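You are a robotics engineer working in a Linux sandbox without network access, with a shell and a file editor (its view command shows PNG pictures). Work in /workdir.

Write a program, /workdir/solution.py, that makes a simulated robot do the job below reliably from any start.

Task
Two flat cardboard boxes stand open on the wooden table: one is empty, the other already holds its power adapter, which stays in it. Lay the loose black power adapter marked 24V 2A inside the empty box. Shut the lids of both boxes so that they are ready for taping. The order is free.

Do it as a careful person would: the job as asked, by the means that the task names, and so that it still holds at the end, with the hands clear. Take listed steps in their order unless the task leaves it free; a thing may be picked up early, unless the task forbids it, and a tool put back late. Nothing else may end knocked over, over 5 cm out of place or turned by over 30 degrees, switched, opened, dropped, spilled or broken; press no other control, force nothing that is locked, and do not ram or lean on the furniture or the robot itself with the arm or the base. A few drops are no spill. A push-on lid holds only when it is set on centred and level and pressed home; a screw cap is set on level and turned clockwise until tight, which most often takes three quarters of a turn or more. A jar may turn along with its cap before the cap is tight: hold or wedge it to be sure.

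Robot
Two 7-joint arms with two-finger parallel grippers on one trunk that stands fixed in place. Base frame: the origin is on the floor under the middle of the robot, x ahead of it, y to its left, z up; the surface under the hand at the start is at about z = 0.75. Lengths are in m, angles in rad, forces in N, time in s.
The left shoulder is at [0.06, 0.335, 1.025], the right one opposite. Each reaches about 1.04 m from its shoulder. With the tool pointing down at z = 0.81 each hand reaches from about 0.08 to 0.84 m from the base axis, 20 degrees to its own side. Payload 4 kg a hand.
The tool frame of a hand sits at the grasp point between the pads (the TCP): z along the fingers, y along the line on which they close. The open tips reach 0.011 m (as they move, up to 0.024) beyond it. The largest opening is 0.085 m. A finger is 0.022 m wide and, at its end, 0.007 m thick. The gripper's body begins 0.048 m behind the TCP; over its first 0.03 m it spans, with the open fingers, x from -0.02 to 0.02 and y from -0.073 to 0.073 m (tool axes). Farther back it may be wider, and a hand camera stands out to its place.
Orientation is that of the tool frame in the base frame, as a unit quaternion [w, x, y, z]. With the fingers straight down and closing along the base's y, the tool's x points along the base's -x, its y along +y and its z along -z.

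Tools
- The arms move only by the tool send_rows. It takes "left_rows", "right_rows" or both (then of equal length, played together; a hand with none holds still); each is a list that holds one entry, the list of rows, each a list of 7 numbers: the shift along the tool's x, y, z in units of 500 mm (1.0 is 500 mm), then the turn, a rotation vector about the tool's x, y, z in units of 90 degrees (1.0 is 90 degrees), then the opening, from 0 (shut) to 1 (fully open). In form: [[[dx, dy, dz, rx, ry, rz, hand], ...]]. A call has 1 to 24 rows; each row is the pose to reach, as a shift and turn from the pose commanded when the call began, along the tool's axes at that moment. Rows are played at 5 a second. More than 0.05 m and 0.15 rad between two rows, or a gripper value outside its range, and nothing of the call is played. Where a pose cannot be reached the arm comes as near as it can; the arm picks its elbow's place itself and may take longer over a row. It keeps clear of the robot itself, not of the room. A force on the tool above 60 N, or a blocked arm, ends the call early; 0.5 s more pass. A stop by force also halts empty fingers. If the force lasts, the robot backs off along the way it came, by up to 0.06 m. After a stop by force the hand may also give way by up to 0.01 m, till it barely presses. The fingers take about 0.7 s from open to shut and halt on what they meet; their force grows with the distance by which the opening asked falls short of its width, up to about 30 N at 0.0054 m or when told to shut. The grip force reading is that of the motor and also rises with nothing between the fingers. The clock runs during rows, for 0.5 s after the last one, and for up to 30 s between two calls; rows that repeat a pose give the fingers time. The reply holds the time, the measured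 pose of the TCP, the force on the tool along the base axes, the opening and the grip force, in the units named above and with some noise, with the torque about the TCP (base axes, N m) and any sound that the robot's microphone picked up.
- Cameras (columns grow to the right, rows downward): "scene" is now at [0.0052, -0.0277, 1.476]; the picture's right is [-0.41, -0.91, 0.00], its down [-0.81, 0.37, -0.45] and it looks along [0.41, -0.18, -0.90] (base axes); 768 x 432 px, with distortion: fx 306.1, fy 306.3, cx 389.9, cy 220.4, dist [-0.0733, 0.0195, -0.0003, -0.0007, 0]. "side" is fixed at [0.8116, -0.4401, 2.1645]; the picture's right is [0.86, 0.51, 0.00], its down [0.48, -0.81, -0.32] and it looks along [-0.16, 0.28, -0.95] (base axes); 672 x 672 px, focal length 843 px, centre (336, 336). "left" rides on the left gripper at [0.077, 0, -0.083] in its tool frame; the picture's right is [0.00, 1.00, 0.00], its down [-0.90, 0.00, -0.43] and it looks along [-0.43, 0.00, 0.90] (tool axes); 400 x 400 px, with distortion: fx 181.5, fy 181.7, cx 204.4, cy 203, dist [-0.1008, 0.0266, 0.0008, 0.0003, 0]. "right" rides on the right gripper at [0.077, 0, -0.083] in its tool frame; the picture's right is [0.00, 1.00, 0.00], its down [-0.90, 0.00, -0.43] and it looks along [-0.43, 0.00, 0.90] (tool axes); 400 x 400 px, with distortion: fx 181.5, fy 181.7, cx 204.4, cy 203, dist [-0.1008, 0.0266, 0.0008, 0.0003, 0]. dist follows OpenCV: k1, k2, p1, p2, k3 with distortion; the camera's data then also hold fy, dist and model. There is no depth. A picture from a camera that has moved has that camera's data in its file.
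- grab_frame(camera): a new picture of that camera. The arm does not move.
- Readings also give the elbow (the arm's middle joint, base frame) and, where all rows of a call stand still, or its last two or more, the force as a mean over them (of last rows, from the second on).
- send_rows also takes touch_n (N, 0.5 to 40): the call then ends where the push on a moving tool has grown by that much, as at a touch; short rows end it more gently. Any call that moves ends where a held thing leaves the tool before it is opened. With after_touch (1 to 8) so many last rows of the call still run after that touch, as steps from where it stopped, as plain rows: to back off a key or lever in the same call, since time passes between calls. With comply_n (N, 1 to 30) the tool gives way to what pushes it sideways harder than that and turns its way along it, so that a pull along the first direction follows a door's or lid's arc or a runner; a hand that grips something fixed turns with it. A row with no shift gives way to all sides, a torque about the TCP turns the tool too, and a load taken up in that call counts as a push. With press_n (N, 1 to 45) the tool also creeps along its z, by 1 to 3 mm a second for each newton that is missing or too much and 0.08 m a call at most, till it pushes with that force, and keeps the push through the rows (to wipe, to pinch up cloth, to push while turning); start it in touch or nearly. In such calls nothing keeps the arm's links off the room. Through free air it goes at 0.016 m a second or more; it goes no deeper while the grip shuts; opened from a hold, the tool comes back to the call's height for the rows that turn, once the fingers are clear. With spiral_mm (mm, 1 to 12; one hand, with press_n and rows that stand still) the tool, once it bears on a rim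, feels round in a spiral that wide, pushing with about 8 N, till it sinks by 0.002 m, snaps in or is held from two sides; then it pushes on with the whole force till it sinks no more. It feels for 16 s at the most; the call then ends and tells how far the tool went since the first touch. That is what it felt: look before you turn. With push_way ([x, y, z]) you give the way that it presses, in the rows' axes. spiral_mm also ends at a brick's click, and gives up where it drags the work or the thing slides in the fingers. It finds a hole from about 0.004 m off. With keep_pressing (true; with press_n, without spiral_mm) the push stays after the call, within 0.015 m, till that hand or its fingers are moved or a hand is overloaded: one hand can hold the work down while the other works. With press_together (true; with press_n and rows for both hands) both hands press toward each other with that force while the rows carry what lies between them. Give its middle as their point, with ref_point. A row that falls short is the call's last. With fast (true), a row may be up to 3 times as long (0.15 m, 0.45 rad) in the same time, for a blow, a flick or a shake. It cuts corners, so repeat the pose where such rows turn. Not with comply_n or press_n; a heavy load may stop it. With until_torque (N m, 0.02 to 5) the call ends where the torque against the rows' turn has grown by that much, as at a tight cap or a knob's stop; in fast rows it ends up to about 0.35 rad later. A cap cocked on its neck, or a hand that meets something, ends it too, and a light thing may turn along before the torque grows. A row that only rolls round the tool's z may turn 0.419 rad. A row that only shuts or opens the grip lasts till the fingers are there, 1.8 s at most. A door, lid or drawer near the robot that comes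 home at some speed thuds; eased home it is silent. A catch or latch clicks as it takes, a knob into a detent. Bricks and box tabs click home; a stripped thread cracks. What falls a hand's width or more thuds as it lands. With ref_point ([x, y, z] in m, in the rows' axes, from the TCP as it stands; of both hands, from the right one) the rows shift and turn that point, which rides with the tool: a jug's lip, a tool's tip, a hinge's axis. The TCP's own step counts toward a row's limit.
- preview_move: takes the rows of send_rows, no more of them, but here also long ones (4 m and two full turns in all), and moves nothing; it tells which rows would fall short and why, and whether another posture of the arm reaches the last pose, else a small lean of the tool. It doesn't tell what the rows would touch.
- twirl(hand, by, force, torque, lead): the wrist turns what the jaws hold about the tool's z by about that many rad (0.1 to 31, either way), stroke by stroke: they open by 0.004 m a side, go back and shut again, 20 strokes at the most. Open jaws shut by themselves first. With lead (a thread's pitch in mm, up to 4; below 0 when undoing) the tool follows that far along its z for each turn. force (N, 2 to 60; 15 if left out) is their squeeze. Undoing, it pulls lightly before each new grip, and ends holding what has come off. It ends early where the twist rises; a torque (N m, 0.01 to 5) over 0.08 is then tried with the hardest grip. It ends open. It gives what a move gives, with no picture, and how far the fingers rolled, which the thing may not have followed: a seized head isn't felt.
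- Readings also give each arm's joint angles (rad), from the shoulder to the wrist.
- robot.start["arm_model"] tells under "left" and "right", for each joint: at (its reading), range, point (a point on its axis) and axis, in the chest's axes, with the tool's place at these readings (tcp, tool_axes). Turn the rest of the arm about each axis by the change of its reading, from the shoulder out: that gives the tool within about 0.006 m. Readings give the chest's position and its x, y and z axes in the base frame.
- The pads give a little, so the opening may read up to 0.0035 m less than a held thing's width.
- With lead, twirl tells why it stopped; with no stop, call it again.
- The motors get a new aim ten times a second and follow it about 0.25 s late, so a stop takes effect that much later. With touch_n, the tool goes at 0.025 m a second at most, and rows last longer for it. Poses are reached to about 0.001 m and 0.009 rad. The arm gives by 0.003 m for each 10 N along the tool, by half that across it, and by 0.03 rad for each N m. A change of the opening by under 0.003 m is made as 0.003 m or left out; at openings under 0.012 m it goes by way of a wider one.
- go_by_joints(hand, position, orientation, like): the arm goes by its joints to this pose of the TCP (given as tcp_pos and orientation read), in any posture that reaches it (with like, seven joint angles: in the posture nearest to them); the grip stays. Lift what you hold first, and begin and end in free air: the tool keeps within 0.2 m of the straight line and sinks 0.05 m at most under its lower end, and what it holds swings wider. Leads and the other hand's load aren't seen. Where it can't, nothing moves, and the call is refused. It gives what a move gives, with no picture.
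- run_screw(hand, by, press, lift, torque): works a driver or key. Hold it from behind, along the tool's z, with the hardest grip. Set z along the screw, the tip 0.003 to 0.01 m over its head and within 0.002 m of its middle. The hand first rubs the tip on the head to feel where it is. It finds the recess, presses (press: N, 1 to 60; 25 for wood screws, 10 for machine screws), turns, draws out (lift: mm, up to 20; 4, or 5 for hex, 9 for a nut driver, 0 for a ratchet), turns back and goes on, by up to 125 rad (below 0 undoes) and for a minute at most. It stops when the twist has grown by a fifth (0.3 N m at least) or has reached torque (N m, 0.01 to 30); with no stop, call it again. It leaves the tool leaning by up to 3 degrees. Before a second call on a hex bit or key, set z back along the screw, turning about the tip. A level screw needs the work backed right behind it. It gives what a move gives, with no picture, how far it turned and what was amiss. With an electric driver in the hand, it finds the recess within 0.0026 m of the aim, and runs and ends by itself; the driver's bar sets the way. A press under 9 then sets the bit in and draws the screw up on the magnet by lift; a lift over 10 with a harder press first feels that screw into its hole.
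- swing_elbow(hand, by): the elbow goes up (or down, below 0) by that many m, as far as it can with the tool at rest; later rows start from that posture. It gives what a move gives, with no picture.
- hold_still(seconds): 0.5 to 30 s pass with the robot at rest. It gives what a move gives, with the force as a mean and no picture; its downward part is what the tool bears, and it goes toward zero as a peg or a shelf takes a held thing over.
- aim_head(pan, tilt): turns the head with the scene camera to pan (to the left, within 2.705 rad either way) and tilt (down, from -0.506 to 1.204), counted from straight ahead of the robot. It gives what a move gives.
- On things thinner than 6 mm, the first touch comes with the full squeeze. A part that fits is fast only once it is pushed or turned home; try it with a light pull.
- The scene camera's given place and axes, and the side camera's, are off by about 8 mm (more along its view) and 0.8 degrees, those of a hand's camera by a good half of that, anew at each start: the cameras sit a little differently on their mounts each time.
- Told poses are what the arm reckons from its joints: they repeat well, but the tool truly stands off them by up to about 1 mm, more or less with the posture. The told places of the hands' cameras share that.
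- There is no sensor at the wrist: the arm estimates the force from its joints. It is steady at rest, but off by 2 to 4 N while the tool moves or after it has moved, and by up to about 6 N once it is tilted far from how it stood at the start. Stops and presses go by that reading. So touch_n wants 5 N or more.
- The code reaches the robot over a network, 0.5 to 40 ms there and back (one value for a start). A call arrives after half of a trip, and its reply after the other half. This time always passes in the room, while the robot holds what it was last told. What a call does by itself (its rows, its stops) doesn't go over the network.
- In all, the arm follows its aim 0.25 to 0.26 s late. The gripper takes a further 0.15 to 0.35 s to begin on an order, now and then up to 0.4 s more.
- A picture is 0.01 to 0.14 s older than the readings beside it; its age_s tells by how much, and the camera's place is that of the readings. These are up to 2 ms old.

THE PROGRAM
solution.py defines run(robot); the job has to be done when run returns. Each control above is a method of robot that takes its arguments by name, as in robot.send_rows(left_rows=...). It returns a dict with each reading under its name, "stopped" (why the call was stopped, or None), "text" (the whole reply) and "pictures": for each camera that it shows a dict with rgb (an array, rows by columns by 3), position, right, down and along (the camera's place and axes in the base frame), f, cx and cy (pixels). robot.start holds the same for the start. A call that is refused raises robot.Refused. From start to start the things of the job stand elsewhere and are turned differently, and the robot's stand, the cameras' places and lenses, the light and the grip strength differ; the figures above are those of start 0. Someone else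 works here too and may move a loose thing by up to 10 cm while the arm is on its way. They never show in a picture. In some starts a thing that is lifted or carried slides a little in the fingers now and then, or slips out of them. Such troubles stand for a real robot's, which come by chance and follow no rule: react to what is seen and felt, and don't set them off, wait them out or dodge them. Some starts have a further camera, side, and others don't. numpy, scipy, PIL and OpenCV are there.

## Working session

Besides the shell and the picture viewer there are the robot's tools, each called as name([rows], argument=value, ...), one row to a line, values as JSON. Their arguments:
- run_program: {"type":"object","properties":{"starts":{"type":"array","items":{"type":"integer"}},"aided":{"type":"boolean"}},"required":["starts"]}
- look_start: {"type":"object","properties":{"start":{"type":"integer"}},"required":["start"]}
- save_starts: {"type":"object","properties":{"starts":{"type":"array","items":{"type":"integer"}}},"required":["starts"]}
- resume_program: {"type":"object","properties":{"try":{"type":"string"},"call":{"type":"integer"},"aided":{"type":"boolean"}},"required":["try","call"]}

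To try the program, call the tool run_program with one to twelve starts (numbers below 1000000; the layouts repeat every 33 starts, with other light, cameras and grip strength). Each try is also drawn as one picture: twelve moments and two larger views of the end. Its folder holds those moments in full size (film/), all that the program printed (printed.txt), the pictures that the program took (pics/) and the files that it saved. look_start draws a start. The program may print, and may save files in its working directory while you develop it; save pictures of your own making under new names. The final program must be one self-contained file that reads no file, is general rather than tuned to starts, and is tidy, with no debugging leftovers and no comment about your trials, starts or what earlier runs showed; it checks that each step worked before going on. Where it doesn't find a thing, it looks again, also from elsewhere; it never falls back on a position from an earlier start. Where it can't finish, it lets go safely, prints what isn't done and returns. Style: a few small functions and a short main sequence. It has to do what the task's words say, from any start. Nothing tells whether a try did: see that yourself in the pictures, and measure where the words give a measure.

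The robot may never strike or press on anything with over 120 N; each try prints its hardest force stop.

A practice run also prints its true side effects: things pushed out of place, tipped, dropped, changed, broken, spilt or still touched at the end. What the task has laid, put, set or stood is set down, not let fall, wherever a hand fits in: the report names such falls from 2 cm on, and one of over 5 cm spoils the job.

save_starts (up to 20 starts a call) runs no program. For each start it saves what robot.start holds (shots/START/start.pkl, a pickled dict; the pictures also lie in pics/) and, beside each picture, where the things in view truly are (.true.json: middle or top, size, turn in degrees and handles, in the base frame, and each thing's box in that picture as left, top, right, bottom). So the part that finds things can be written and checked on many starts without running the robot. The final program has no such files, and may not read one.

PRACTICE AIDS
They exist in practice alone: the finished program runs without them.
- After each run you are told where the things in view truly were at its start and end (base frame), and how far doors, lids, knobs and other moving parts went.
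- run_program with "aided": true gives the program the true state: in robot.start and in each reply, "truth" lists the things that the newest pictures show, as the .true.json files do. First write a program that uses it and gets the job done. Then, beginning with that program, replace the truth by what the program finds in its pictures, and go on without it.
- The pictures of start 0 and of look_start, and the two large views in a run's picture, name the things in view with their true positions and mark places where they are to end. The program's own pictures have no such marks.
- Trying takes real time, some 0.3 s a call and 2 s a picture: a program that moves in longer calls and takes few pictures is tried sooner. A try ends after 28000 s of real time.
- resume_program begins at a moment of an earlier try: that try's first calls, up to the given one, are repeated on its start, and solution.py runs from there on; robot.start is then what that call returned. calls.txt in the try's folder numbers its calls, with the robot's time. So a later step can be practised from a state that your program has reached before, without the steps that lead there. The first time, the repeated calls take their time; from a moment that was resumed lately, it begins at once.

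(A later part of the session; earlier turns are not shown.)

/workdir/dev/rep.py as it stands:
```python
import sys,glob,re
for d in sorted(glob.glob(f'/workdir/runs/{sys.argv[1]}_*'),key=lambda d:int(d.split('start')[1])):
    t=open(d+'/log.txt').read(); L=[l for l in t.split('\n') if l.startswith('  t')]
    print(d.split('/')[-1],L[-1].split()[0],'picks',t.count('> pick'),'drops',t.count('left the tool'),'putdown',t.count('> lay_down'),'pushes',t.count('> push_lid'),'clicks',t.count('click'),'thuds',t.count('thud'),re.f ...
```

```bash
cd /workdir && for s in 0 4 13 2; do echo == $s; grep -B1 -E '####|< drag' runs/015_start$s/log.txt | grep -v '^--' | sed -E 's/q7.*\|//' | cut -c1-150 | grep -v fit; tail -1 runs/015_start$s/log.txt; done
cat > dev/h2.py <<'E'

# harness: force a relay at the first carry
_ch=choose_hold; _cnt=[0]
def choose_hold(*a):
    r=_ch(*a); _cnt[0]+=1
    return (*r[:3],r[3] and _cnt[0]>1)
E
cat dev/main.py dev/debug.py dev/h2.py > solution.py
```

```text
== 0
  t85.8 r [ 0.504 -0.142  0.782]  ad [0.494, -0.103, 0.765] 19.0 0 box [0.464, -0.024] -70.0 lids 95.0 95.0  
#### shoved
  t139.2 r [ 0.527 -0.161  0.807]  ad [0.523, -0.149, 0.765] 17.0 0 box [0.463, -0.024] -70.0 lids 91.9 95.0  
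< drag None
#### to front
  t207.5 r [0.45  0.007 0.809]  ad [0.455, 0.006, 0.768] 16.0 0 box [0.462, -0.018] -70.0 lids 91.9 95.0  
< drag None
#### again
  t243.0 r [ 0.459 -0.013  0.809]  ad [0.463, -0.016, 0.768] 14.0 0 box [0.462, -0.018] -70.0 lids 91.9 95.0  
< drag None
cpu 24.176864915
== 4
  t85.1 r [0.585 0.066 0.783]  ad [0.547, 0.071, 0.765] -96.0 0 box [0.463, 0.077] -5.0 lids 95.0 95.0  
#### shoved
  t156.0 l [0.611 0.059 0.807]  ad [0.602, 0.061, 0.765] -94.0 0 box [0.462, 0.077] -6.0 lids 92.7 95.0  
< drag None
#### to front
  t232.1 r [0.433 0.082 0.809]  ad [0.438, 0.081, 0.768] -95.0 0 box [0.462, 0.077] -6.0 lids 94.6 95.0  
< drag None
#### again
  t271.9 r [0.456 0.081 0.809]  ad [0.461, 0.078, 0.768] -89.0 0 box [0.462, 0.077] -6.0 lids 94.6 95.0  
< drag None
cpu 23.408551935
== 13
  t103.7 r [ 0.511 -0.1    0.783]  ad [0.525, -0.065, 0.765] -20.0 0 box [0.55, 0.014] 70.0 lids 95.0 95.0  
#### shoved
  t132.1 l [ 0.518 -0.128  0.806]  ad [0.518, -0.123, 0.765] -21.0 0 box [0.55, 0.014] 70.0 lids 95.0 95.0  
< drag None
#### to front
  t199.2 l [ 0.542 -0.018  0.809]  ad [0.543, -0.013, 0.768] -20.0 0 box [0.551, 0.014] 70.0 lids 95.0 95.0  
< drag None
#### again
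  t230.4 l [0.554 0.007 0.809]  ad [0.55, 0.011, 0.768] -19.0 0 box [0.551, 0.014] 70.0 lids 95.0 95.0  
< drag None
cpu 19.786701356000002
== 2
  t90.5 r [0.427 0.03  0.782]  ad [0.457, 0.055, 0.765] 127.0 0 box [0.526, 0.102] -143.0 lids 94.8 95.0  
#### shoved
  t121.9 l [0.408 0.013 0.807]  ad [0.417, 0.016, 0.765] 128.0 0 box [0.527, 0.102] -143.0 lids 92.2 95.0  
< drag None
#### to front
  t192.4 l [0.557 0.127 0.809]  ad [0.555, 0.119, 0.768] 129.0 0 box [0.533, 0.106] -143.0 lids 92.3 95.0  
< drag None
#### again
  t252.8 l [0.537 0.113 0.808]  ad [0.538, 0.108, 0.768] 130.0 0 box [0.533, 0.106] -143.0 lids 93.8 95.0  
< drag None
cpu 23.879501746
```

run_program(starts=[37,39,40,41], aided=true)

```text
start 37: the program ran to its end; ended at 185 s after 74 calls; force stops 0; side effects: none; picture: runs/016_start37/film.png
truly, at the start (base frame, m): twenty-four volt two amp power adapter middle [0.667, -0.244, 0.765], turned -86.0 degrees; twenty-four volt two amp adapter box top [0.463, 0.077, 0.753], turned -6.0 degrees; twenty-four volt two amp adapter box lid middle [0.523, 0.071, 0.857], turned to 95.0 degrees (shut 0.0, open 170.0); gashed adapter box lid middle [0.883, 0.085, 0.857], turned to 95.0 degrees (shut 0.0, open 170.0); packing tape roll middle [0.55, 0.361, 0.81], turned -89.0 degrees; twenty-four volt two amp adapter box middle [0.463, 0.077, 0.774], turned -6.0 degrees
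truly, at the end (base frame, m): twenty-four volt two amp power adapter middle [0.462, 0.079, 0.768], turned -95.0 degrees; twenty-four volt two amp adapter box top [0.463, 0.077, 0.753], turned -6.0 degrees; twenty-four volt two amp adapter box lid middle [0.459, 0.077, 0.798], turned to -0.0 degrees (shut 0.0, open 170.0); gashed adapter box lid middle [0.886, 0.149, 0.798], turned to -0.0 degrees (shut 0.0, open 170.0); packing tape roll middle [0.55, 0.361, 0.81], turned -89.0 degrees
truly, parts that move: twenty-four volt two amp adapter box lid turns from 0 (shut) to 170 (open) degrees: 95 at the start, -0 to 95 on the way, -0 at the end; gashed adapter box lid turns from 0 (shut) to 170 (open) degrees: 95 at the start, -0 to 95 on the way, -0 at the end; flat adapter box lid turns from 0 (shut) to 170 (open) degrees: -0 at the start, -0 to -0 on the way, -0 at the end; long box lid turns from 0 (shut) to 170 (open) degrees: -0 at the start, -0 to -0 on the way, -0 at the end; small carton back long flap turns from 0 (shut) to 170 (open) degrees: 0 at the start, 0 to 0 on the way, 0 at the end; small flat box lid turns from 0 (shut) to 170 (open) degrees: -0 at the start, -0 to -0 on the way, -0 at the end; small carton front long flap turns from 0 (shut) to 170 (open) degrees: -0 at the start, -0 to -0 on the way, -0 at the end

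start 39: the program ran to its end; ended at 187 s after 74 calls; force stops 0; side effects: none; picture: runs/016_start39/film.png
truly, at the start (base frame, m): twenty-four volt two amp power adapter middle [0.467, -0.205, 0.765], turned 129.0 degrees; twenty-four volt two amp adapter box top [0.624, -0.004, 0.753], turned 158.0 degrees; twenty-four volt two amp adapter box lid middle [0.568, 0.018, 0.857], turned to 95.0 degrees (shut 0.0, open 170.0); gashed adapter box lid middle [0.883, 0.035, 0.857], turned to 95.0 degrees (shut 0.0, open 170.0); packing tape roll middle [0.55, 0.311, 0.81], turned -89.0 degrees; twenty-four volt two amp adapter box middle [0.624, -0.004, 0.774], turned 158.0 degrees
truly, at the end (base frame, m): twenty-four volt two amp power adapter middle [0.626, -0.004, 0.768], turned -112.0 degrees; twenty-four volt two amp adapter box top [0.624, -0.004, 0.753], turned 158.0 degrees; twenty-four volt two amp adapter box lid middle [0.628, -0.005, 0.798], turned to -0.0 degrees (shut 0.0, open 170.0); gashed adapter box lid middle [0.886, 0.099, 0.798], turned to -0.0 degrees (shut 0.0, open 170.0); free end of the full spare tape roll middle [0.374, 0.739, 0.984], turned to 0.0 degrees (shut -10.0, open 178.0); packing tape roll middle [0.55, 0.311, 0.81], turned -89.0 degrees; full spare tape roll middle [0.36, 0.8, 0.984], turned -90.0 degrees
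truly, parts that move: twenty-four volt two amp adapter box lid turns from 0 (shut) to 170 (open) degrees: 95 at the start, -0 to 95 on the way, -0 at the end; gashed adapter box lid turns from 0 (shut) to 170 (open) degrees: 95 at the start, -0 to 95 on the way, -0 at the end; free end of the full spare tape roll turns from -10 (shut) to 178 (open) degrees: 0 at the start, 0 to 0 on the way, 0 at the end; flat adapter box lid turns from 0 (shut) to 170 (open) degrees: -0 at the start, -0 to -0 on the way, -0 at the end; long box lid turns from 0 (shut) to 170 (open) degrees: -0 at the start, -0 to -0 on the way, -0 at the end; small carton back long flap turns from 0 (shut) to 170 (open) degrees: 0 at the start, 0 to 0 on the way, 0 at the end; small flat box lid turns from 0 (shut) to 170 (open) degrees: -0 at the start, -0 to -0 on the way, -0 at the end; small carton front long flap turns from 0 (shut) to 170 (open) degrees: -0 at the start, -0 to -0 on the way, -0 at the end

start 40: the program ran to its end; ended at 185 s after 73 calls; force stops 0; side effects: none; picture: runs/016_start40/film.png
truly, at the start (base frame, m): twenty-four volt two amp power adapter middle [0.681, -0.117, 0.765], turned 49.0 degrees; twenty-four volt two amp adapter box top [0.617, 0.147, 0.753], turned -29.0 degrees; twenty-four volt two amp adapter box lid middle [0.67, 0.118, 0.857], turned to 95.0 degrees (shut 0.0, open 170.0); gashed adapter box lid middle [0.883, 0.135, 0.857], turned to 95.0 degrees (shut 0.0, open 170.0); packing tape roll middle [0.55, 0.411, 0.81], turned -89.0 degrees; twenty-four volt two amp adapter box middle [0.617, 0.147, 0.774], turned -29.0 degrees
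truly, at the end (base frame, m): twenty-four volt two amp power adapter middle [0.614, 0.149, 0.768], turned 61.0 degrees; twenty-four volt two amp adapter box top [0.617, 0.147, 0.753], turned -29.0 degrees; twenty-four volt two amp adapter box lid middle [0.614, 0.149, 0.798], turned to -0.0 degrees (shut 0.0, open 170.0); gashed adapter box lid middle [0.886, 0.199, 0.798], turned to -0.0 degrees (shut 0.0, open 170.0); packing tape roll middle [0.55, 0.411, 0.81], turned -89.0 degrees
truly, parts that move: twenty-four volt two amp adapter box lid turns from 0 (shut) to 170 (open) degrees: 95 at the start, -0 to 95 on the way, -0 at the end; gashed adapter box lid turns from 0 (shut) to 170 (open) degrees: 95 at the start, -0 to 95 on the way, -0 at the end; flat adapter box lid turns from 0 (shut) to 170 (open) degrees: -0 at the start, -0 to -0 on the way, -0 at the end; long box lid turns from 0 (shut) to 170 (open) degrees: -0 at the start, -0 to -0 on the way, -0 at the end; small carton left end flap turns from 0 (shut) to 170 (open) degrees: 0 at the start, 0 to 0 on the way, 0 at the end; small carton back long flap turns from 0 (shut) to 170 (open) degrees: 0 at the start, 0 to 0 on the way, 0 at the end; small flat box lid turns from 0 (shut) to 170 (open) degrees: -0 at the start, -0 to -0 on the way, -0 at the end; small carton front long flap turns from 0 (shut) to 170 (open) degrees: -0 at the start, -0 to -0 on the way, -0 at the end

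start 41: the program ran to its end; ended at 170 s after 66 calls; force stops 0; side effects: none; picture: runs/016_start41/film.png
truly, at the start (base frame, m): twenty-four volt two amp power adapter middle [0.611, -0.274, 0.765], turned 155.0 degrees; twenty-four volt two amp adapter box top [0.694, -0.007, 0.753], turned 174.0 degrees; twenty-four volt two amp adapter box lid middle [0.634, -0.001, 0.857], turned to 95.0 degrees (shut 0.0, open 170.0); gashed adapter box lid middle [0.883, 0.185, 0.857], turned to 95.0 degrees (shut 0.0, open 170.0); packing tape roll middle [0.55, 0.461, 0.81], turned -89.0 degrees; twenty-four volt two amp adapter box middle [0.694, -0.007, 0.774], turned 174.0 degrees
truly, at the end (base frame, m): twenty-four volt two amp power adapter middle [0.696, -0.007, 0.768], turned -96.0 degrees; twenty-four volt two amp adapter box top [0.694, -0.007, 0.753], turned 174.0 degrees; twenty-four volt two amp adapter box lid middle [0.698, -0.007, 0.798], turned to -0.0 degrees (shut 0.0, open 170.0); gashed adapter box lid middle [0.886, 0.249, 0.798], turned to -0.0 degrees (shut 0.0, open 170.0); packing tape roll middle [0.55, 0.461, 0.81], turned -89.0 degrees
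truly, parts that move: twenty-four volt two amp adapter box lid turns from 0 (shut) to 170 (open) degrees: 95 at the start, -0 to 95 on the way, -0 at the end; gashed adapter box lid turns from 0 (shut) to 170 (open) degrees: 95 at the start, -0 to 95 on the way, -0 at the end; flat adapter box lid turns from 0 (shut) to 170 (open) degrees: -0 at the start, -0 to -0 on the way, -0 at the end; long box lid turns from 0 (shut) to 170 (open) degrees: -0 at the start, -0 to -0 on the way, -0 at the end; small carton back long flap turns from 0 (shut) to 170 (open) degrees: 0 at the start, 0 to 0 on the way, 0 at the end; small flat box lid turns from 0 (shut) to 170 (open) degrees: -0 at the start, -0 to -0 on the way, -0 at the end; small carton front long flap turns from 0 (shut) to 170 (open) degrees: -0 at the start, -0 to -0 on the way, -0 at the end
```

```bash
cd /workdir && cat dev/main.py dev/debug.py > solution.py; python dev/rep.py 016 | cut -c1-120; grep -h '< free_place' runs/016_*/log.txt
```

```text
016_start37 t185.3 picks 2 drops 0 putdown 3 pushes 2 clicks 2 thuds 0 ['(right,0.000,True,True)']   ad [0.462, 0.079, 0
016_start39 t187.3 picks 2 drops 0 putdown 3 pushes 2 clicks 2 thuds 0 ['(right,0.000,True,True)']   ad [0.626, -0.004, 
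016_start40 t184.7 picks 2 drops 0 putdown 3 pushes 2 clicks 2 thuds 0 ['(right,0.175,True,True)']   ad [0.614, 0.149, 0
016_start41 t169.6 picks 2 drops 0 putdown 3 pushes 2 clicks 2 thuds 0 ['(right,0.524,True,True)']   ad [0.696, -0.007, 
< free_place [ 0.51 -0.15  0.  ]
< free_place [0.45 0.06 0.  ]
< free_place [ 0.48 -0.03  0.  ]
< free_place [0.51 0.   0.  ]
```

run_program(starts=[42,43,44,45,46,47,48,49,50,51,52,72], aided=true)

```text
start 42: the program ran to its end; ended at 137 s after 54 calls; force stops 0; side effects: none; picture: runs/017_start42/film.png
truly, at the start (base frame, m): twenty-four volt two amp power adapter middle [0.619, -0.262, 0.765], turned -114.0 degrees; twenty-four volt two amp adapter box top [0.502, 0.117, 0.753], turned -165.0 degrees; twenty-four volt two amp adapter box lid middle [0.444, 0.102, 0.857], turned to 95.0 degrees (shut 0.0, open 170.0); gashed adapter box lid middle [0.883, 0.135, 0.857], turned to 95.0 degrees (shut 0.0, open 170.0); packing tape roll middle [0.55, 0.411, 0.81], turned -89.0 degrees; twenty-four volt two amp adapter box middle [0.502, 0.117, 0.774], turned -165.0 degrees
truly, at the end (base frame, m): twenty-four volt two amp power adapter middle [0.506, 0.121, 0.768], turned -75.0 degrees; twenty-four volt two amp adapter box top [0.502, 0.117, 0.753], turned -165.0 degrees; twenty-four volt two amp adapter box lid middle [0.506, 0.118, 0.798], turned to -0.0 degrees (shut 0.0, open 170.0); gashed adapter box lid middle [0.886, 0.199, 0.798], turned to -0.0 degrees (shut 0.0, open 170.0); packing tape roll middle [0.55, 0.411, 0.81], turned -89.0 degrees
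truly, parts that move: twenty-four volt two amp adapter box lid turns from 0 (shut) to 170 (open) degrees: 95 at the start, -0 to 95 on the way, -0 at the end; gashed adapter box lid turns from 0 (shut) to 170 (open) degrees: 95 at the start, -0 to 95 on the way, -0 at the end; flat adapter box lid turns from 0 (shut) to 170 (open) degrees: -0 at the start, -0 to -0 on the way, -0 at the end; long box lid turns from 0 (shut) to 170 (open) degrees: -0 at the start, -0 to -0 on the way, -0 at the end; small carton back long flap turns from 0 (shut) to 170 (open) degrees: 0 at the start, 0 to 0 on the way, 0 at the end; small flat box lid turns from 0 (shut) to 170 (open) degrees: -0 at the start, -0 to -0 on the way, -0 at the end; small carton front long flap turns from 0 (shut) to 170 (open) degrees: -0 at the start, -0 to -0 on the way, -0 at the end

start 43: the program ran to its end; ended at 168 s after 65 calls; force stops 0; side effects: none; picture: runs/017_start43/film.png
truly, at the start (base frame, m): twenty-four volt two amp power adapter middle [0.658, -0.211, 0.765], turned 144.0 degrees; twenty-four volt two amp adapter box top [0.661, 0.017, 0.753], turned 82.0 degrees; twenty-four volt two amp adapter box lid middle [0.669, 0.077, 0.857], turned to 95.0 degrees (shut 0.0, open 170.0); gashed adapter box lid middle [0.883, 0.035, 0.857], turned to 95.0 degrees (shut 0.0, open 170.0); packing tape roll middle [0.549, 0.311, 0.81], turned -89.0 degrees; twenty-four volt two amp adapter box middle [0.661, 0.017, 0.774], turned 82.0 degrees
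truly, at the end (base frame, m): twenty-four volt two amp power adapter middle [0.661, 0.018, 0.768], turned 172.0 degrees; twenty-four volt two amp adapter box top [0.661, 0.017, 0.753], turned 82.0 degrees; twenty-four volt two amp adapter box lid middle [0.661, 0.013, 0.798], turned to -0.0 degrees (shut 0.0, open 170.0); gashed adapter box lid middle [0.886, 0.099, 0.798], turned to -0.0 degrees (shut 0.0, open 170.0); packing tape roll middle [0.549, 0.311, 0.81], turned -89.0 degrees
truly, parts that move: twenty-four volt two amp adapter box lid turns from 0 (shut) to 170 (open) degrees: 95 at the start, -0 to 98.4 on the way, -0 at the end; gashed adapter box lid turns from 0 (shut) to 170 (open) degrees: 95 at the start, -0 to 95 on the way, -0 at the end; flat adapter box lid turns from 0 (shut) to 170 (open) degrees: -0 at the start, -0 to -0 on the way, -0 at the end; long box lid turns from 0 (shut) to 170 (open) degrees: -0 at the start, -0 to -0 on the way, -0 at the end; small carton left end flap turns from 0 (shut) to 170 (open) degrees: 0 at the start, 0 to 0 on the way, 0 at the end; small flat box lid turns from 0 (shut) to 170 (open) degrees: -0 at the start, -0 to -0 on the way, -0 at the end; small carton back long flap turns from 0 (shut) to 170 (open) degrees: 0 at the start, 0 to 0 on the way, 0 at the end; small carton front long flap turns from 0 (shut) to 170 (open) degrees: -0 at the start, -0 to -0 on the way, -0 at the end

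start 44: the program ran to its end; ended at 136 s after 54 calls; force stops 0; side effects: none; picture: runs/017_start44/film.png
truly, at the start (base frame, m): twenty-four volt two amp power adapter middle [0.644, -0.345, 0.765], turned 14.0 degrees; twenty-four volt two amp adapter box top [0.592, 0.189, 0.753], turned 105.0 degrees; twenty-four volt two amp adapter box lid middle [0.576, 0.247, 0.857], turned to 95.0 degrees (shut 0.0, open 170.0); gashed adapter box lid middle [0.883, 0.085, 0.857], turned to 95.0 degrees (shut 0.0, open 170.0); packing tape roll middle [0.55, 0.361, 0.81], turned -89.0 degrees; twenty-four volt two amp adapter box middle [0.592, 0.189, 0.774], turned 105.0 degrees
truly, at the end (base frame, m): twenty-four volt two amp power adapter middle [0.59, 0.187, 0.768], turned 15.0 degrees; twenty-four volt two amp adapter box top [0.592, 0.189, 0.753], turned 105.0 degrees; twenty-four volt two amp adapter box lid middle [0.593, 0.185, 0.798], turned to -0.0 degrees (shut 0.0, open 170.0); gashed adapter box lid middle [0.886, 0.149, 0.798], turned to -0.0 degrees (shut 0.0, open 170.0); packing tape roll middle [0.55, 0.361, 0.81], turned -89.0 degrees
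truly, parts that move: twenty-four volt two amp adapter box lid turns from 0 (shut) to 170 (open) degrees: 95 at the start, -0 to 95 on the way, -0 at the end; gashed adapter box lid turns from 0 (shut) to 170 (open) degrees: 95 at the start, -0 to 95 on the way, -0 at the end; flat adapter box lid turns from 0 (shut) to 170 (open) degrees: -0 at the start, -0 to -0 on the way, -0 at the end; long box lid turns from 0 (shut) to 170 (open) degrees: -0 at the start, -0 to -0 on the way, -0 at the end; small carton back long flap turns from 0 (shut) to 170 (open) degrees: 0 at the start, 0 to 0 on the way, 0 at the end; small flat box lid turns from 0 (shut) to 170 (open) degrees: -0 at the start, -0 to -0 on the way, -0 at the end; small carton front long flap turns from 0 (shut) to 170 (open) degrees: -0 at the start, -0 to -0 on the way, -0 at the end

start 45: the program ran to its end; ended at 141 s after 54 calls; force stops 0; side effects: none; picture: runs/017_start45/film.png
truly, at the start (base frame, m): twenty-four volt two amp power adapter middle [0.59, -0.318, 0.765], turned 139.0 degrees; twenty-four volt two amp adapter box top [0.471, 0.005, 0.753], turned -1.0 degrees; twenty-four volt two amp adapter box lid middle [0.531, 0.004, 0.857], turned to 95.0 degrees (shut 0.0, open 170.0); gashed adapter box lid middle [0.883, 0.035, 0.857], turned to 95.0 degrees (shut 0.0, open 170.0); packing tape roll middle [0.55, 0.311, 0.81], turned -89.0 degrees; twenty-four volt two amp adapter box middle [0.471, 0.005, 0.774], turned -1.0 degrees
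truly, at the end (base frame, m): twenty-four volt two amp power adapter middle [0.471, 0.002, 0.768], turned -91.0 degrees; twenty-four volt two amp adapter box top [0.471, 0.005, 0.753], turned -1.0 degrees; twenty-four volt two amp adapter box lid middle [0.467, 0.005, 0.798], turned to -0.0 degrees (shut 0.0, open 170.0); gashed adapter box lid middle [0.886, 0.099, 0.798], turned to -0.0 degrees (shut 0.0, open 170.0); free end of the full spare tape roll middle [0.374, 0.739, 0.984], turned to 0.0 degrees (shut -10.0, open 178.0); packing tape roll middle [0.55, 0.311, 0.81], turned -89.0 degrees; full spare tape roll middle [0.36, 0.8, 0.984], turned -90.0 degrees
truly, parts that move: twenty-four volt two amp adapter box lid turns from 0 (shut) to 170 (open) degrees: 95 at the start, -0 to 96.3 on the way, -0 at the end; gashed adapter box lid turns from 0 (shut) to 170 (open) degrees: 95 at the start, -0 to 95 on the way, -0 at the end; free end of the full spare tape roll turns from -10 (shut) to 178 (open) degrees: 0 at the start, 0 to 0 on the way, 0 at the end; flat adapter box lid turns from 0 (shut) to 170 (open) degrees: -0 at the start, -0 to -0 on the way, -0 at the end; long box lid turns from 0 (shut) to 170 (open) degrees: -0 at the start, -0 to -0 on the way, -0 at the end; small flat box lid turns from 0 (shut) to 170 (open) degrees: -0 at the start, -0 to -0 on the way, -0 at the end; small carton back long flap turns from 0 (shut) to 170 (open) degrees: 0 at the start, 0 to 0 on the way, 0 at the end; small carton front long flap turns from 0 (shut) to 170 (open) degrees: -0 at the start, -0 to -0 on the way, -0 at the end

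start 46: the program ran to its end; ended at 138 s after 54 calls; force stops 0; side effects: none; picture: runs/017_start46/film.png
truly, at the start (base frame, m): twenty-four volt two amp power adapter middle [0.604, -0.198, 0.765], turned -60.0 degrees; twenty-four volt two amp adapter box top [0.55, 0.013, 0.753], turned 70.0 degrees; twenty-four volt two amp adapter box lid middle [0.571, 0.069, 0.857], turned to 95.0 degrees (shut 0.0, open 170.0); gashed adapter box lid middle [0.933, 0.085, 0.857], turned to 95.0 degrees (shut 0.0, open 170.0); twenty-four volt two amp adapter box middle [0.55, 0.013, 0.774], turned 70.0 degrees; packing tape roll middle [0.6, 0.361, 0.81], turned -89.0 degrees
truly, at the end (base frame, m): twenty-four volt two amp power adapter middle [0.548, 0.01, 0.768], turned -21.0 degrees; twenty-four volt two amp adapter box top [0.55, 0.013, 0.753], turned 70.0 degrees; twenty-four volt two amp adapter box lid middle [0.549, 0.009, 0.798], turned to -0.0 degrees (shut 0.0, open 170.0); gashed adapter box lid middle [0.937, 0.149, 0.798], turned to -0.0 degrees (shut 0.0, open 170.0); packing tape roll middle [0.6, 0.361, 0.81], turned -89.0 degrees; free end of the full spare tape roll middle [0.424, 0.789, 0.984], turned to 0.0 degrees (shut -10.0, open 178.0)
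truly, parts that move: twenty-four volt two amp adapter box lid turns from 0 (shut) to 170 (open) degrees: 95 at the start, -0 to 95 on the way, -0 at the end; gashed adapter box lid turns from 0 (shut) to 170 (open) degrees: 95 at the start, -0 to 95 on the way, -0 at the end; free end of the full spare tape roll turns from -10 (shut) to 178 (open) degrees: 0 at the start, 0 to 0 on the way, 0 at the end; flat adapter box lid turns from 0 (shut) to 170 (open) degrees: -0 at the start, -0 to -0 on the way, -0 at the end; long box lid turns from 0 (shut) to 170 (open) degrees: -0 at the start, -0 to -0 on the way, -0 at the end; small flat box lid turns from 0 (shut) to 170 (open) degrees: -0 at the start, -0 to -0 on the way, -0 at the end; small carton back long flap turns from 0 (shut) to 170 (open) degrees: 0 at the start, 0 to 0 on the way, 0 at the end; small carton front long flap turns from 0 (shut) to 170 (open) degrees: -0 at the start, -0 to -0 on the way, -0 at the end

start 47: the program ran to its end; ended at 129 s after 53 calls; force stops 0; side effects: none; picture: runs/017_start47/film.png
truly, at the start (base frame, m): twenty-four volt two amp power adapter middle [0.755, 0.004, 0.765], turned 129.0 degrees; twenty-four volt two amp adapter box top [0.555, 0.246, 0.753], turned 96.0 degrees; twenty-four volt two amp adapter box lid middle [0.549, 0.306, 0.857], turned to 95.0 degrees (shut 0.0, open 170.0); gashed adapter box lid middle [0.883, 0.135, 0.857], turned to 95.0 degrees (shut 0.0, open 170.0); packing tape roll middle [0.55, 0.411, 0.81], turned -89.0 degrees; twenty-four volt two amp adapter box middle [0.555, 0.246, 0.774], turned 96.0 degrees
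truly, at the end (base frame, m): twenty-four volt two amp power adapter middle [0.556, 0.245, 0.768], turned -175.0 degrees; twenty-four volt two amp adapter box top [0.555, 0.246, 0.753], turned 96.0 degrees; twenty-four volt two amp adapter box lid middle [0.556, 0.242, 0.798], turned to -0.0 degrees (shut 0.0, open 170.0); gashed adapter box lid middle [0.886, 0.199, 0.798], turned to -0.0 degrees (shut 0.0, open 170.0); packing tape roll middle [0.55, 0.411, 0.81], turned -89.0 degrees
truly, parts that move: twenty-four volt two amp adapter box lid turns from 0 (shut) to 170 (open) degrees: 95 at the start, -0 to 95 on the way, -0 at the end; gashed adapter box lid turns from 0 (shut) to 170 (open) degrees: 95 at the start, -0 to 95 on the way, -0 at the end; flat adapter box lid turns from 0 (shut) to 170 (open) degrees: -0 at the start, -0 to -0 on the way, -0 at the end; long box lid turns from 0 (shut) to 170 (open) degrees: -0 at the start, -0 to -0 on the way, -0 at the end; small carton back long flap turns from 0 (shut) to 170 (open) degrees: 0 at the start, 0 to 0 on the way, 0 at the end; small flat box lid turns from 0 (shut) to 170 (open) degrees: -0 at the start, -0 to -0 on the way, -0 at the end; small carton front long flap turns from 0 (shut) to 170 (open) degrees: -0 at the start, -0 to -0 on the way, -0 at the end

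start 48: the program ran to its end; ended at 136 s after 54 calls; force stops 0; side effects: none; picture: runs/017_start48/film.png
truly, at the start (base frame, m): twenty-four volt two amp power adapter middle [0.478, -0.303, 0.765], turned 3.0 degrees; twenty-four volt two amp adapter box top [0.652, 0.12, 0.753], turned 96.0 degrees; twenty-four volt two amp adapter box lid middle [0.646, 0.18, 0.857], turned to 95.0 degrees (shut 0.0, open 170.0); gashed adapter box lid middle [0.883, 0.085, 0.857], turned to 95.0 degrees (shut 0.0, open 170.0); packing tape roll middle [0.55, 0.361, 0.81], turned -89.0 degrees; twenty-four volt two amp adapter box middle [0.652, 0.12, 0.774], turned 96.0 degrees
truly, at the end (base frame, m): twenty-four volt two amp power adapter middle [0.653, 0.118, 0.768], turned 5.0 degrees; twenty-four volt two amp adapter box top [0.652, 0.12, 0.753], turned 96.0 degrees; twenty-four volt two amp adapter box lid middle [0.653, 0.116, 0.798], turned to -0.0 degrees (shut 0.0, open 170.0); gashed adapter box lid middle [0.886, 0.149, 0.798], turned to -0.0 degrees (shut 0.0, open 170.0); packing tape roll middle [0.55, 0.361, 0.81], turned -89.0 degrees; free end of the full spare tape roll middle [0.374, 0.789, 0.984], turned to 0.0 degrees (shut -10.0, open 178.0)
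truly, parts that move: twenty-four volt two amp adapter box lid turns from 0 (shut) to 170 (open) degrees: 95 at the start, -0 to 95 on the way, -0 at the end; gashed adapter box lid turns from 0 (shut) to 170 (open) degrees: 95 at the start, -0 to 95 on the way, -0 at the end; free end of the full spare tape roll turns from -10 (shut) to 178 (open) degrees: 0 at the start, 0 to 0 on the way, 0 at the end; flat adapter box lid turns from 0 (shut) to 170 (open) degrees: -0 at the start, -0 to -0 on the way, -0 at the end; long box lid turns from 0 (shut) to 170 (open) degrees: -0 at the start, -0 to -0 on the way, -0 at the end; small carton back long flap turns from 0 (shut) to 170 (open) degrees: 0 at the start, 0 to 0 on the way, 0 at the end; small flat box lid turns from 0 (shut) to 170 (open) degrees: -0 at the start, -0 to -0 on the way, -0 at the end; small carton front long flap turns from 0 (shut) to 170 (open) degrees: -0 at the start, -0 to -0 on the way, -0 at the end

start 49: the program ran to its end; ended at 199 s after 78 calls; force stops 0; side effects: none; picture: runs/017_start49/film.png
truly, at the start (base frame, m): twenty-four volt two amp power adapter middle [0.58, -0.071, 0.765], turned 78.0 degrees; twenty-four volt two amp adapter box top [0.737, 0.051, 0.753], turned -97.0 degrees; twenty-four volt two amp adapter box lid middle [0.729, -0.009, 0.857], turned to 95.0 degrees (shut 0.0, open 170.0); gashed adapter box lid middle [0.883, 0.135, 0.857], turned to 95.0 degrees (shut 0.0, open 170.0); packing tape roll middle [0.549, 0.411, 0.81], turned -89.0 degrees
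truly, at the end (base frame, m): twenty-four volt two amp power adapter middle [0.737, 0.053, 0.768], turned 173.0 degrees; twenty-four volt two amp adapter box top [0.737, 0.051, 0.753], turned -97.0 degrees; twenty-four volt two amp adapter box lid middle [0.738, 0.055, 0.798], turned to -0.0 degrees (shut 0.0, open 170.0); gashed adapter box lid middle [0.886, 0.199, 0.798], turned to -0.0 degrees (shut 0.0, open 170.0); packing tape roll middle [0.549, 0.411, 0.81], turned -89.0 degrees
truly, parts that move: twenty-four volt two amp adapter box lid turns from 0 (shut) to 170 (open) degrees: 95 at the start, -0 to 95 on the way, -0 at the end; gashed adapter box lid turns from 0 (shut) to 170 (open) degrees: 95 at the start, -0 to 95 on the way, -0 at the end; flat adapter box lid turns from 0 (shut) to 170 (open) degrees: -0 at the start, -0 to -0 on the way, -0 at the end; long box lid turns from 0 (shut) to 170 (open) degrees: -0 at the start, -0 to -0 on the way, -0 at the end; small flat box lid turns from 0 (shut) to 170 (open) degrees: -0 at the start, -0 to -0 on the way, -0 at the end; small carton back long flap turns from 0 (shut) to 170 (open) degrees: 0 at the start, 0 to 0 on the way, 0 at the end; small carton front long flap turns from 0 (shut) to 170 (open) degrees: -0 at the start, -0 to -0 on the way, -0 at the end

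start 50: the program ran to its end; ended at 166 s after 64 calls; force stops 0; side effects: none; picture: runs/017_start50/film.png
truly, at the start (base frame, m): twenty-four volt two amp power adapter middle [0.721, -0.256, 0.765], turned 28.0 degrees; twenty-four volt two amp adapter box top [0.64, 0.11, 0.753], turned 103.0 degrees; twenty-four volt two amp adapter box lid middle [0.627, 0.169, 0.857], turned to 95.0 degrees (shut 0.0, open 170.0); gashed adapter box lid middle [0.883, 0.135, 0.857], turned to 95.0 degrees (shut 0.0, open 170.0); packing tape roll middle [0.549, 0.411, 0.81], turned -89.0 degrees; twenty-four volt two amp adapter box middle [0.64, 0.11, 0.774], turned 103.0 degrees
truly, at the end (base frame, m): twenty-four volt two amp power adapter middle [0.64, 0.107, 0.768], turned 12.0 degrees; twenty-four volt two amp adapter box top [0.64, 0.11, 0.753], turned 103.0 degrees; twenty-four volt two amp adapter box lid middle [0.641, 0.106, 0.798], turned to -0.0 degrees (shut 0.0, open 170.0); gashed adapter box lid middle [0.886, 0.199, 0.798], turned to -0.0 degrees (shut 0.0, open 170.0); packing tape roll middle [0.549, 0.411, 0.81], turned -89.0 degrees
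truly, parts that move: twenty-four volt two amp adapter box lid turns from 0 (shut) to 170 (open) degrees: 95 at the start, -0 to 95 on the way, -0 at the end; gashed adapter box lid turns from 0 (shut) to 170 (open) degrees: 95 at the start, -0 to 95 on the way, -0 at the end; flat adapter box lid turns from 0 (shut) to 170 (open) degrees: -0 at the start, -0 to -0 on the way, -0 at the end; long box lid turns from 0 (shut) to 170 (open) degrees: -0 at the start, -0 to -0 on the way, -0 at the end; small carton back long flap turns from 0 (shut) to 170 (open) degrees: 0 at the start, 0 to 0 on the way, 0 at the end; small flat box lid turns from 0 (shut) to 170 (open) degrees: -0 at the start, -0 to -0 on the way, -0 at the end; small carton front long flap turns from 0 (shut) to 170 (open) degrees: -0 at the start, -0 to -0 on the way, -0 at the end

start 51: the program ran to its end; ended at 139 s after 54 calls; force stops 0; side effects: none; picture: runs/017_start51/film.png
truly, at the start (base frame, m): twenty-four volt two amp power adapter middle [0.838, -0.163, 0.765], turned 179.0 degrees; twenty-four volt two amp adapter box top [0.566, 0.073, 0.753], turned -58.0 degrees; twenty-four volt two amp adapter box lid middle [0.598, 0.022, 0.857], turned to 95.0 degrees (shut 0.0, open 170.0); gashed adapter box lid middle [0.933, 0.035, 0.857], turned to 95.0 degrees (shut 0.0, open 170.0); packing tape roll middle [0.6, 0.311, 0.81], turned -89.0 degrees; twenty-four volt two amp adapter box middle [0.566, 0.073, 0.774], turned -58.0 degrees
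truly, at the end (base frame, m): twenty-four volt two amp power adapter middle [0.564, 0.076, 0.768], turned -147.0 degrees; twenty-four volt two amp adapter box top [0.566, 0.073, 0.753], turned -58.0 degrees; twenty-four volt two amp adapter box lid middle [0.564, 0.076, 0.798], turned to -0.0 degrees (shut 0.0, open 170.0); gashed adapter box lid middle [0.936, 0.099, 0.798], turned to -0.0 degrees (shut 0.0, open 170.0); free end of the full spare tape roll middle [0.424, 0.739, 0.984], turned to 0.0 degrees (shut -10.0, open 178.0); packing tape roll middle [0.6, 0.311, 0.81], turned -89.0 degrees
truly, parts that move: twenty-four volt two amp adapter box lid turns from 0 (shut) to 170 (open) degrees: 95 at the start, -0 to 95 on the way, -0 at the end; gashed adapter box lid turns from 0 (shut) to 170 (open) degrees: 95 at the start, -0 to 95 on the way, -0 at the end; free end of the full spare tape roll turns from -10 (shut) to 178 (open) degrees: 0 at the start, 0 to 0 on the way, 0 at the end; flat adapter box lid turns from 0 (shut) to 170 (open) degrees: -0 at the start, -0 to -0 on the way, -0 at the end; long box lid turns from 0 (shut) to 170 (open) degrees: -0 at the start, -0 to -0 on the way, -0 at the end; small flat box lid turns from 0 (shut) to 170 (open) degrees: -0 at the start, -0 to -0 on the way, -0 at the end; small carton back long flap turns from 0 (shut) to 170 (open) degrees: 0 at the start, 0 to 0 on the way, 0 at the end; small carton front long flap turns from 0 (shut) to 170 (open) degrees: -0 at the start, -0 to -0 on the way, -0 at the end

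start 52: the program ran to its end; ended at 167 s after 64 calls; force stops 0; side effects: none; picture: runs/017_start52/film.png
truly, at the start (base frame, m): twenty-four volt two amp power adapter middle [0.629, -0.169, 0.765], turned -163.0 degrees; twenty-four volt two amp adapter box top [0.632, 0.151, 0.753], turned -123.0 degrees; twenty-four volt two amp adapter box lid middle [0.599, 0.1, 0.857], turned to 95.0 degrees (shut 0.0, open 170.0); gashed adapter box lid middle [0.933, 0.135, 0.857], turned to 95.0 degrees (shut 0.0, open 170.0); packing tape roll middle [0.6, 0.411, 0.81], turned -89.0 degrees
truly, at the end (base frame, m): twenty-four volt two amp power adapter middle [0.629, 0.155, 0.768], turned 148.0 degrees; twenty-four volt two amp adapter box top [0.632, 0.151, 0.753], turned -123.0 degrees; twenty-four volt two amp adapter box lid middle [0.634, 0.154, 0.798], turned to -0.0 degrees (shut 0.0, open 170.0); gashed adapter box lid middle [0.936, 0.199, 0.798], turned to -0.0 degrees (shut 0.0, open 170.0); packing tape roll middle [0.6, 0.411, 0.81], turned -89.0 degrees
truly, parts that move: twenty-four volt two amp adapter box lid turns from 0 (shut) to 170 (open) degrees: 95 at the start, -0 to 95 on the way, -0 at the end; gashed adapter box lid turns from 0 (shut) to 170 (open) degrees: 95 at the start, -0 to 95 on the way, -0 at the end; flat adapter box lid turns from 0 (shut) to 170 (open) degrees: -0 at the start, -0 to -0 on the way, -0 at the end; long box lid turns from 0 (shut) to 170 (open) degrees: -0 at the start, -0 to -0 on the way, -0 at the end; small carton left end flap turns from 0 (shut) to 170 (open) degrees: 0 at the start, 0 to 0 on the way, 0 at the end; small flat box lid turns from 0 (shut) to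 170 (open) degrees: -0 at the start, -0 to -0 on the way, -0 at the end; small carton back long flap turns from 0 (shut) to 170 (open) degrees: 0 at the start, 0 to 0 on the way, 0 at the end; small carton front long flap turns from 0 (shut) to 170 (open) degrees: -0 at the start, -0 to -0 on the way, -0 at the end

start 72: the program ran to its end; ended at 149 s after 55 calls; force stops 0; side effects: none; picture: runs/017_start72/film.png
truly, at the start (base frame, m): twenty-four volt two amp power adapter middle [0.467, -0.205, 0.765], turned 129.0 degrees; twenty-four volt two amp adapter box top [0.624, -0.004, 0.753], turned 158.0 degrees; twenty-four volt two amp adapter box lid middle [0.568, 0.018, 0.857], turned to 95.0 degrees (shut 0.0, open 170.0); gashed adapter box lid middle [0.883, 0.035, 0.857], turned to 95.0 degrees (shut 0.0, open 170.0); packing tape roll middle [0.55, 0.311, 0.81], turned -89.0 degrees; twenty-four volt two amp adapter box middle [0.624, -0.004, 0.774], turned 158.0 degrees
truly, at the end (base frame, m): twenty-four volt two amp power adapter middle [0.628, -0.007, 0.768], turned -112.0 degrees; twenty-four volt two amp adapter box top [0.625, -0.004, 0.753], turned 158.0 degrees; twenty-four volt two amp adapter box lid middle [0.628, -0.005, 0.798], turned to -0.0 degrees (shut 0.0, open 170.0); gashed adapter box lid middle [0.886, 0.099, 0.798], turned to -0.0 degrees (shut 0.0, open 170.0); free end of the full spare tape roll middle [0.374, 0.739, 0.984], turned to 0.0 degrees (shut -10.0, open 178.0); packing tape roll middle [0.55, 0.311, 0.81], turned -89.0 degrees; full spare tape roll middle [0.36, 0.8, 0.984], turned -90.0 degrees
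truly, parts that move: twenty-four volt two amp adapter box lid turns from 0 (shut) to 170 (open) degrees: 95 at the start, -0 to 95 on the way, -0 at the end; gashed adapter box lid turns from 0 (shut) to 170 (open) degrees: 95 at the start, -0 to 95 on the way, -0 at the end; free end of the full spare tape roll turns from -10 (shut) to 178 (open) degrees: 0 at the start, 0 to 0 on the way, 0 at the end; flat adapter box lid turns from 0 (shut) to 170 (open) degrees: -0 at the start, -0 to -0 on the way, -0 at the end; long box lid turns from 0 (shut) to 170 (open) degrees: -0 at the start, -0 to -0 on the way, -0 at the end; small flat box lid turns from 0 (shut) to 170 (open) degrees: -0 at the start, -0 to -0 on the way, -0 at the end; small carton back long flap turns from 0 (shut) to 170 (open) degrees: 0 at the start, 0 to 0 on the way, 0 at the end; small carton front long flap turns from 0 (shut) to 170 (open) degrees: -0 at the start, -0 to -0 on the way, -0 at the end
```

```bash
cd /workdir && python dev/rep.py 017 | cut -c1-120
```

```text
017_start42 t137.2 picks 1 drops 0 putdown 2 pushes 2 clicks 2 thuds 0 ['(right,0.000,True,True)']   ad [0.506, 0.121, 0
017_start43 t167.8 picks 2 drops 0 putdown 3 pushes 2 clicks 2 thuds 0 ['(right,0.000,True,True)']   ad [0.661, 0.018, 0
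017_start44 t136.0 picks 1 drops 0 putdown 2 pushes 2 clicks 2 thuds 0 ['(right,0.175,True,True)']   ad [0.59, 0.187, 0.
017_start45 t140.6 picks 1 drops 0 putdown 2 pushes 2 clicks 2 thuds 0 ['(right,0.000,True,True)']   ad [0.471, 0.002, 0
017_start46 t138.5 picks 1 drops 0 putdown 2 pushes 2 clicks 2 thuds 0 ['(right,0.000,True,True)']   ad [0.548, 0.01, 0.
017_start47 t129.2 picks 1 drops 0 putdown 2 pushes 2 clicks 2 thuds 0 ['(left,0.175,True,True)']   ad [0.556, 0.245, 0.
017_start48 t136.0 picks 1 drops 0 putdown 2 pushes 2 clicks 2 thuds 0 ['(right,0.175,True,True)']   ad [0.653, 0.118, 0
017_start49 t199.2 picks 3 drops 1 putdown 4 pushes 2 clicks 2 thuds 1 ['(left,0.349,True,True)']   ad [0.737, 0.053, 0.
017_start50 t166.0 picks 2 drops 0 putdown 3 pushes 2 clicks 2 thuds 0 ['(right,0.000,True,True)']   ad [0.64, 0.107, 0.
017_start51 t139.3 picks 1 drops 0 putdown 2 pushes 2 clicks 2 thuds 0 ['(right,0.349,True,True)']   ad [0.564, 0.076, 0
017_start52 t167.4 picks 2 drops 0 putdown 3 pushes 2 clicks 2 thuds 0 ['(left,0.349,True,True)']   ad [0.629, 0.155, 0.
017_start72 t149.2 picks 1 drops 0 putdown 2 pushes 2 clicks 2 thuds 0 ['(right,0.000,True,True)']   ad [0.628, -0.007, 
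```

```bash
cd /workdir && for s in 43 49 50 52; do echo == $s; sed -n '/> pick/,/> lay_in_box/p' runs/017_start$s/log.txt | grep -E 'pick|STOP|thud|fit . ADAPTER' | sed -E 's/q7.*gap/gap/; s/box \[.*lids//; s/\),\(.*//' | cut -c1-170 | head -12; done
```

```text
== 43
> pick right [ 0.657 -0.208  5.645] 0.000
   fit 5 ADAPTER ((0.813,[ 0.659 -0.208  5.652]
   fit 6 ADAPTER ((0.577,[ 0.674 -0.157  2.526]
< pick False
   fit 8 ADAPTER ((0.860,[ 0.672 -0.156  2.518]
> pick right [ 0.672 -0.156  5.66 ] 0.000
   fit 9 ADAPTER ((0.812,[ 0.674 -0.157  2.511]
< pick True
== 49
> pick left [ 0.58  -0.072  7.634] 0.349
   fit 5 ADAPTER ((0.859,[ 0.579 -0.071  1.363]
   fit 6 ADAPTER ()
< pick False
   fit 8 ADAPTER ((0.739,[ 0.506 -0.135  1.393]
> pick left [ 0.506 -0.135  4.534] 0.349
   fit 9 ADAPTER ((0.867,[ 0.51  -0.136  1.403]
< pick True
> pick left [ 0.562 -0.027  4.991] 0.349
< pick True
== 50
> pick right [ 0.72  -0.256  0.475] 0.000
   fit 5 ADAPTER ((0.802,[ 0.72  -0.257  3.632]
  t48.0 r [ 0.722 -0.257  0.79 ] gap 0.0855 8 | ad [0.725, -0.346, 0.765] 35.0 0  95.0 95.0  STOP stopped in row 20 (right hand): the force on the tool changed by as much
< pick False
   fit 7 ADAPTER ((0.780,[ 0.723 -0.346  0.614]
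> pick right [ 0.723 -0.346  0.614] 0.000
   fit 8 ADAPTER ((0.809,[ 0.723 -0.347  0.617]
   fit 9 ADAPTER ((0.624,[ 0.723 -0.348  0.623]
< pick True
== 52
> pick left [ 0.63  -0.168  0.297] 0.349
   fit 5 ADAPTER ((0.845,[ 0.629 -0.168  3.434]
  t54.7 l [ 0.625 -0.17   0.794] gap 0.0851 8 | ad [0.644, -0.118, 0.765] -162.0 0  95.0 95.0  STOP stopped in row 20 (left hand): the force on the tool changed by as muc
< pick False
   fit 7 ADAPTER ((0.839,[ 0.643 -0.118  0.323]
> pick left [ 0.643 -0.118  0.323] 0.175
   fit 8 ADAPTER ((0.780,[ 0.645 -0.117  0.289]
   fit 9 ADAPTER ((0.668,[ 0.643 -0.118  0.289]
< pick True
```

save_starts(starts=[99,100,101,102,103,104,105,106,107,108,109,110,111,112,113,114,115,116,117,118])

```text
shots/99: start.pkl, pics/000_scene.true.json, pics/000_right.true.json, pics/000_left.true.json, pics/000_side.true.json
shots/100: start.pkl, pics/000_scene.true.json, pics/000_right.true.json, pics/000_left.true.json, pics/000_side.true.json
shots/101: start.pkl, pics/000_scene.true.json, pics/000_right.true.json, pics/000_left.true.json, pics/000_side.true.json
shots/102: start.pkl, pics/000_scene.true.json, pics/000_right.true.json, pics/000_left.true.json, pics/000_side.true.json
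shots/103: start.pkl, pics/000_scene.true.json, pics/000_right.true.json, pics/000_left.true.json, pics/000_side.true.json
shots/104: start.pkl, pics/000_scene.true.json, pics/000_right.true.json, pics/000_left.true.json, pics/000_side.true.json
shots/105: start.pkl, pics/000_scene.true.json, pics/000_right.true.json, pics/000_left.true.json, pics/000_side.true.json
shots/106: start.pkl, pics/000_scene.true.json, pics/000_right.true.json, pics/000_left.true.json, pics/000_side.true.json
shots/107: start.pkl, pics/000_scene.true.json, pics/000_right.true.json, pics/000_left.true.json, pics/000_side.true.json
shots/108: start.pkl, pics/000_scene.true.json, pics/000_right.true.json, pics/000_left.true.json, pics/000_side.true.json
shots/109: start.pkl, pics/000_scene.true.json, pics/000_right.true.json, pics/000_left.true.json, pics/000_side.true.json
shots/110: start.pkl, pics/000_scene.true.json, pics/000_right.true.json, pics/000_left.true.json, pics/000_side.true.json
shots/111: start.pkl, pics/000_scene.true.json, pics/000_right.true.json, pics/000_left.true.json, pics/000_side.true.json
shots/112: start.pkl, pics/000_scene.true.json, pics/000_right.true.json, pics/000_left.true.json, pics/000_side.true.json
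shots/113: start.pkl, pics/000_scene.true.json, pics/000_right.true.json, pics/000_left.true.json, pics/000_side.true.json
shots/114: start.pkl, pics/000_scene.true.json, pics/000_right.true.json, pics/000_left.true.json, pics/000_side.true.json
shots/115: start.pkl, pics/000_scene.true.json, pics/000_right.true.json, pics/000_left.true.json, pics/000_side.true.json
shots/116: start.pkl, pics/000_scene.true.json, pics/000_right.true.json, pics/000_left.true.json, pics/000_side.true.json
shots/117: start.pkl, pics/000_scene.true.json, pics/000_right.true.json, pics/000_left.true.json, pics/000_side.true.json
shots/118: start.pkl, pics/000_scene.true.json, pics/000_right.true.json, pics/000_left.true.json, pics/000_side.true.json
```

save_starts(starts=[132,133,134,135,136,137,138,139,140,141,142,143,144,145,146,147,148,149,150,151])

```text
shots/132: start.pkl, pics/000_scene.true.json, pics/000_right.true.json, pics/000_left.true.json, pics/000_side.true.json
shots/133: start.pkl, pics/000_scene.true.json, pics/000_right.true.json, pics/000_left.true.json, pics/000_side.true.json
shots/134: start.pkl, pics/000_scene.true.json, pics/000_right.true.json, pics/000_left.true.json, pics/000_side.true.json
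shots/135: start.pkl, pics/000_scene.true.json, pics/000_right.true.json, pics/000_left.true.json, pics/000_side.true.json
shots/136: start.pkl, pics/000_scene.true.json, pics/000_right.true.json, pics/000_left.true.json, pics/000_side.true.json
shots/137: start.pkl, pics/000_scene.true.json, pics/000_right.true.json, pics/000_left.true.json, pics/000_side.true.json
shots/138: start.pkl, pics/000_scene.true.json, pics/000_right.true.json, pics/000_left.true.json, pics/000_side.true.json
shots/139: start.pkl, pics/000_scene.true.json, pics/000_right.true.json, pics/000_left.true.json, pics/000_side.true.json
shots/140: start.pkl, pics/000_scene.true.json, pics/000_right.true.json, pics/000_left.true.json, pics/000_side.true.json
shots/141: start.pkl, pics/000_scene.true.json, pics/000_right.true.json, pics/000_left.true.json, pics/000_side.true.json
shots/142: start.pkl, pics/000_scene.true.json, pics/000_right.true.json, pics/000_left.true.json, pics/000_side.true.json
shots/143: start.pkl, pics/000_scene.true.json, pics/000_right.true.json, pics/000_left.true.json, pics/000_side.true.json
shots/144: start.pkl, pics/000_scene.true.json, pics/000_right.true.json, pics/000_left.true.json, pics/000_side.true.json
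shots/145: start.pkl, pics/000_scene.true.json, pics/000_right.true.json, pics/000_left.true.json, pics/000_side.true.json
shots/146: start.pkl, pics/000_scene.true.json, pics/000_right.true.json, pics/000_left.true.json, pics/000_side.true.json
shots/147: start.pkl, pics/000_scene.true.json, pics/000_right.true.json, pics/000_left.true.json, pics/000_side.true.json
shots/148: start.pkl, pics/000_scene.true.json, pics/000_right.true.json, pics/000_left.true.json, pics/000_side.true.json
shots/149: start.pkl, pics/000_scene.true.json, pics/000_right.true.json, pics/000_left.true.json, pics/000_side.true.json
shots/150: start.pkl, pics/000_scene.true.json, pics/000_right.true.json, pics/000_left.true.json, pics/000_side.true.json
shots/151: start.pkl, pics/000_scene.true.json, pics/000_right.true.json, pics/000_left.true.json, pics/000_side.true.json
```

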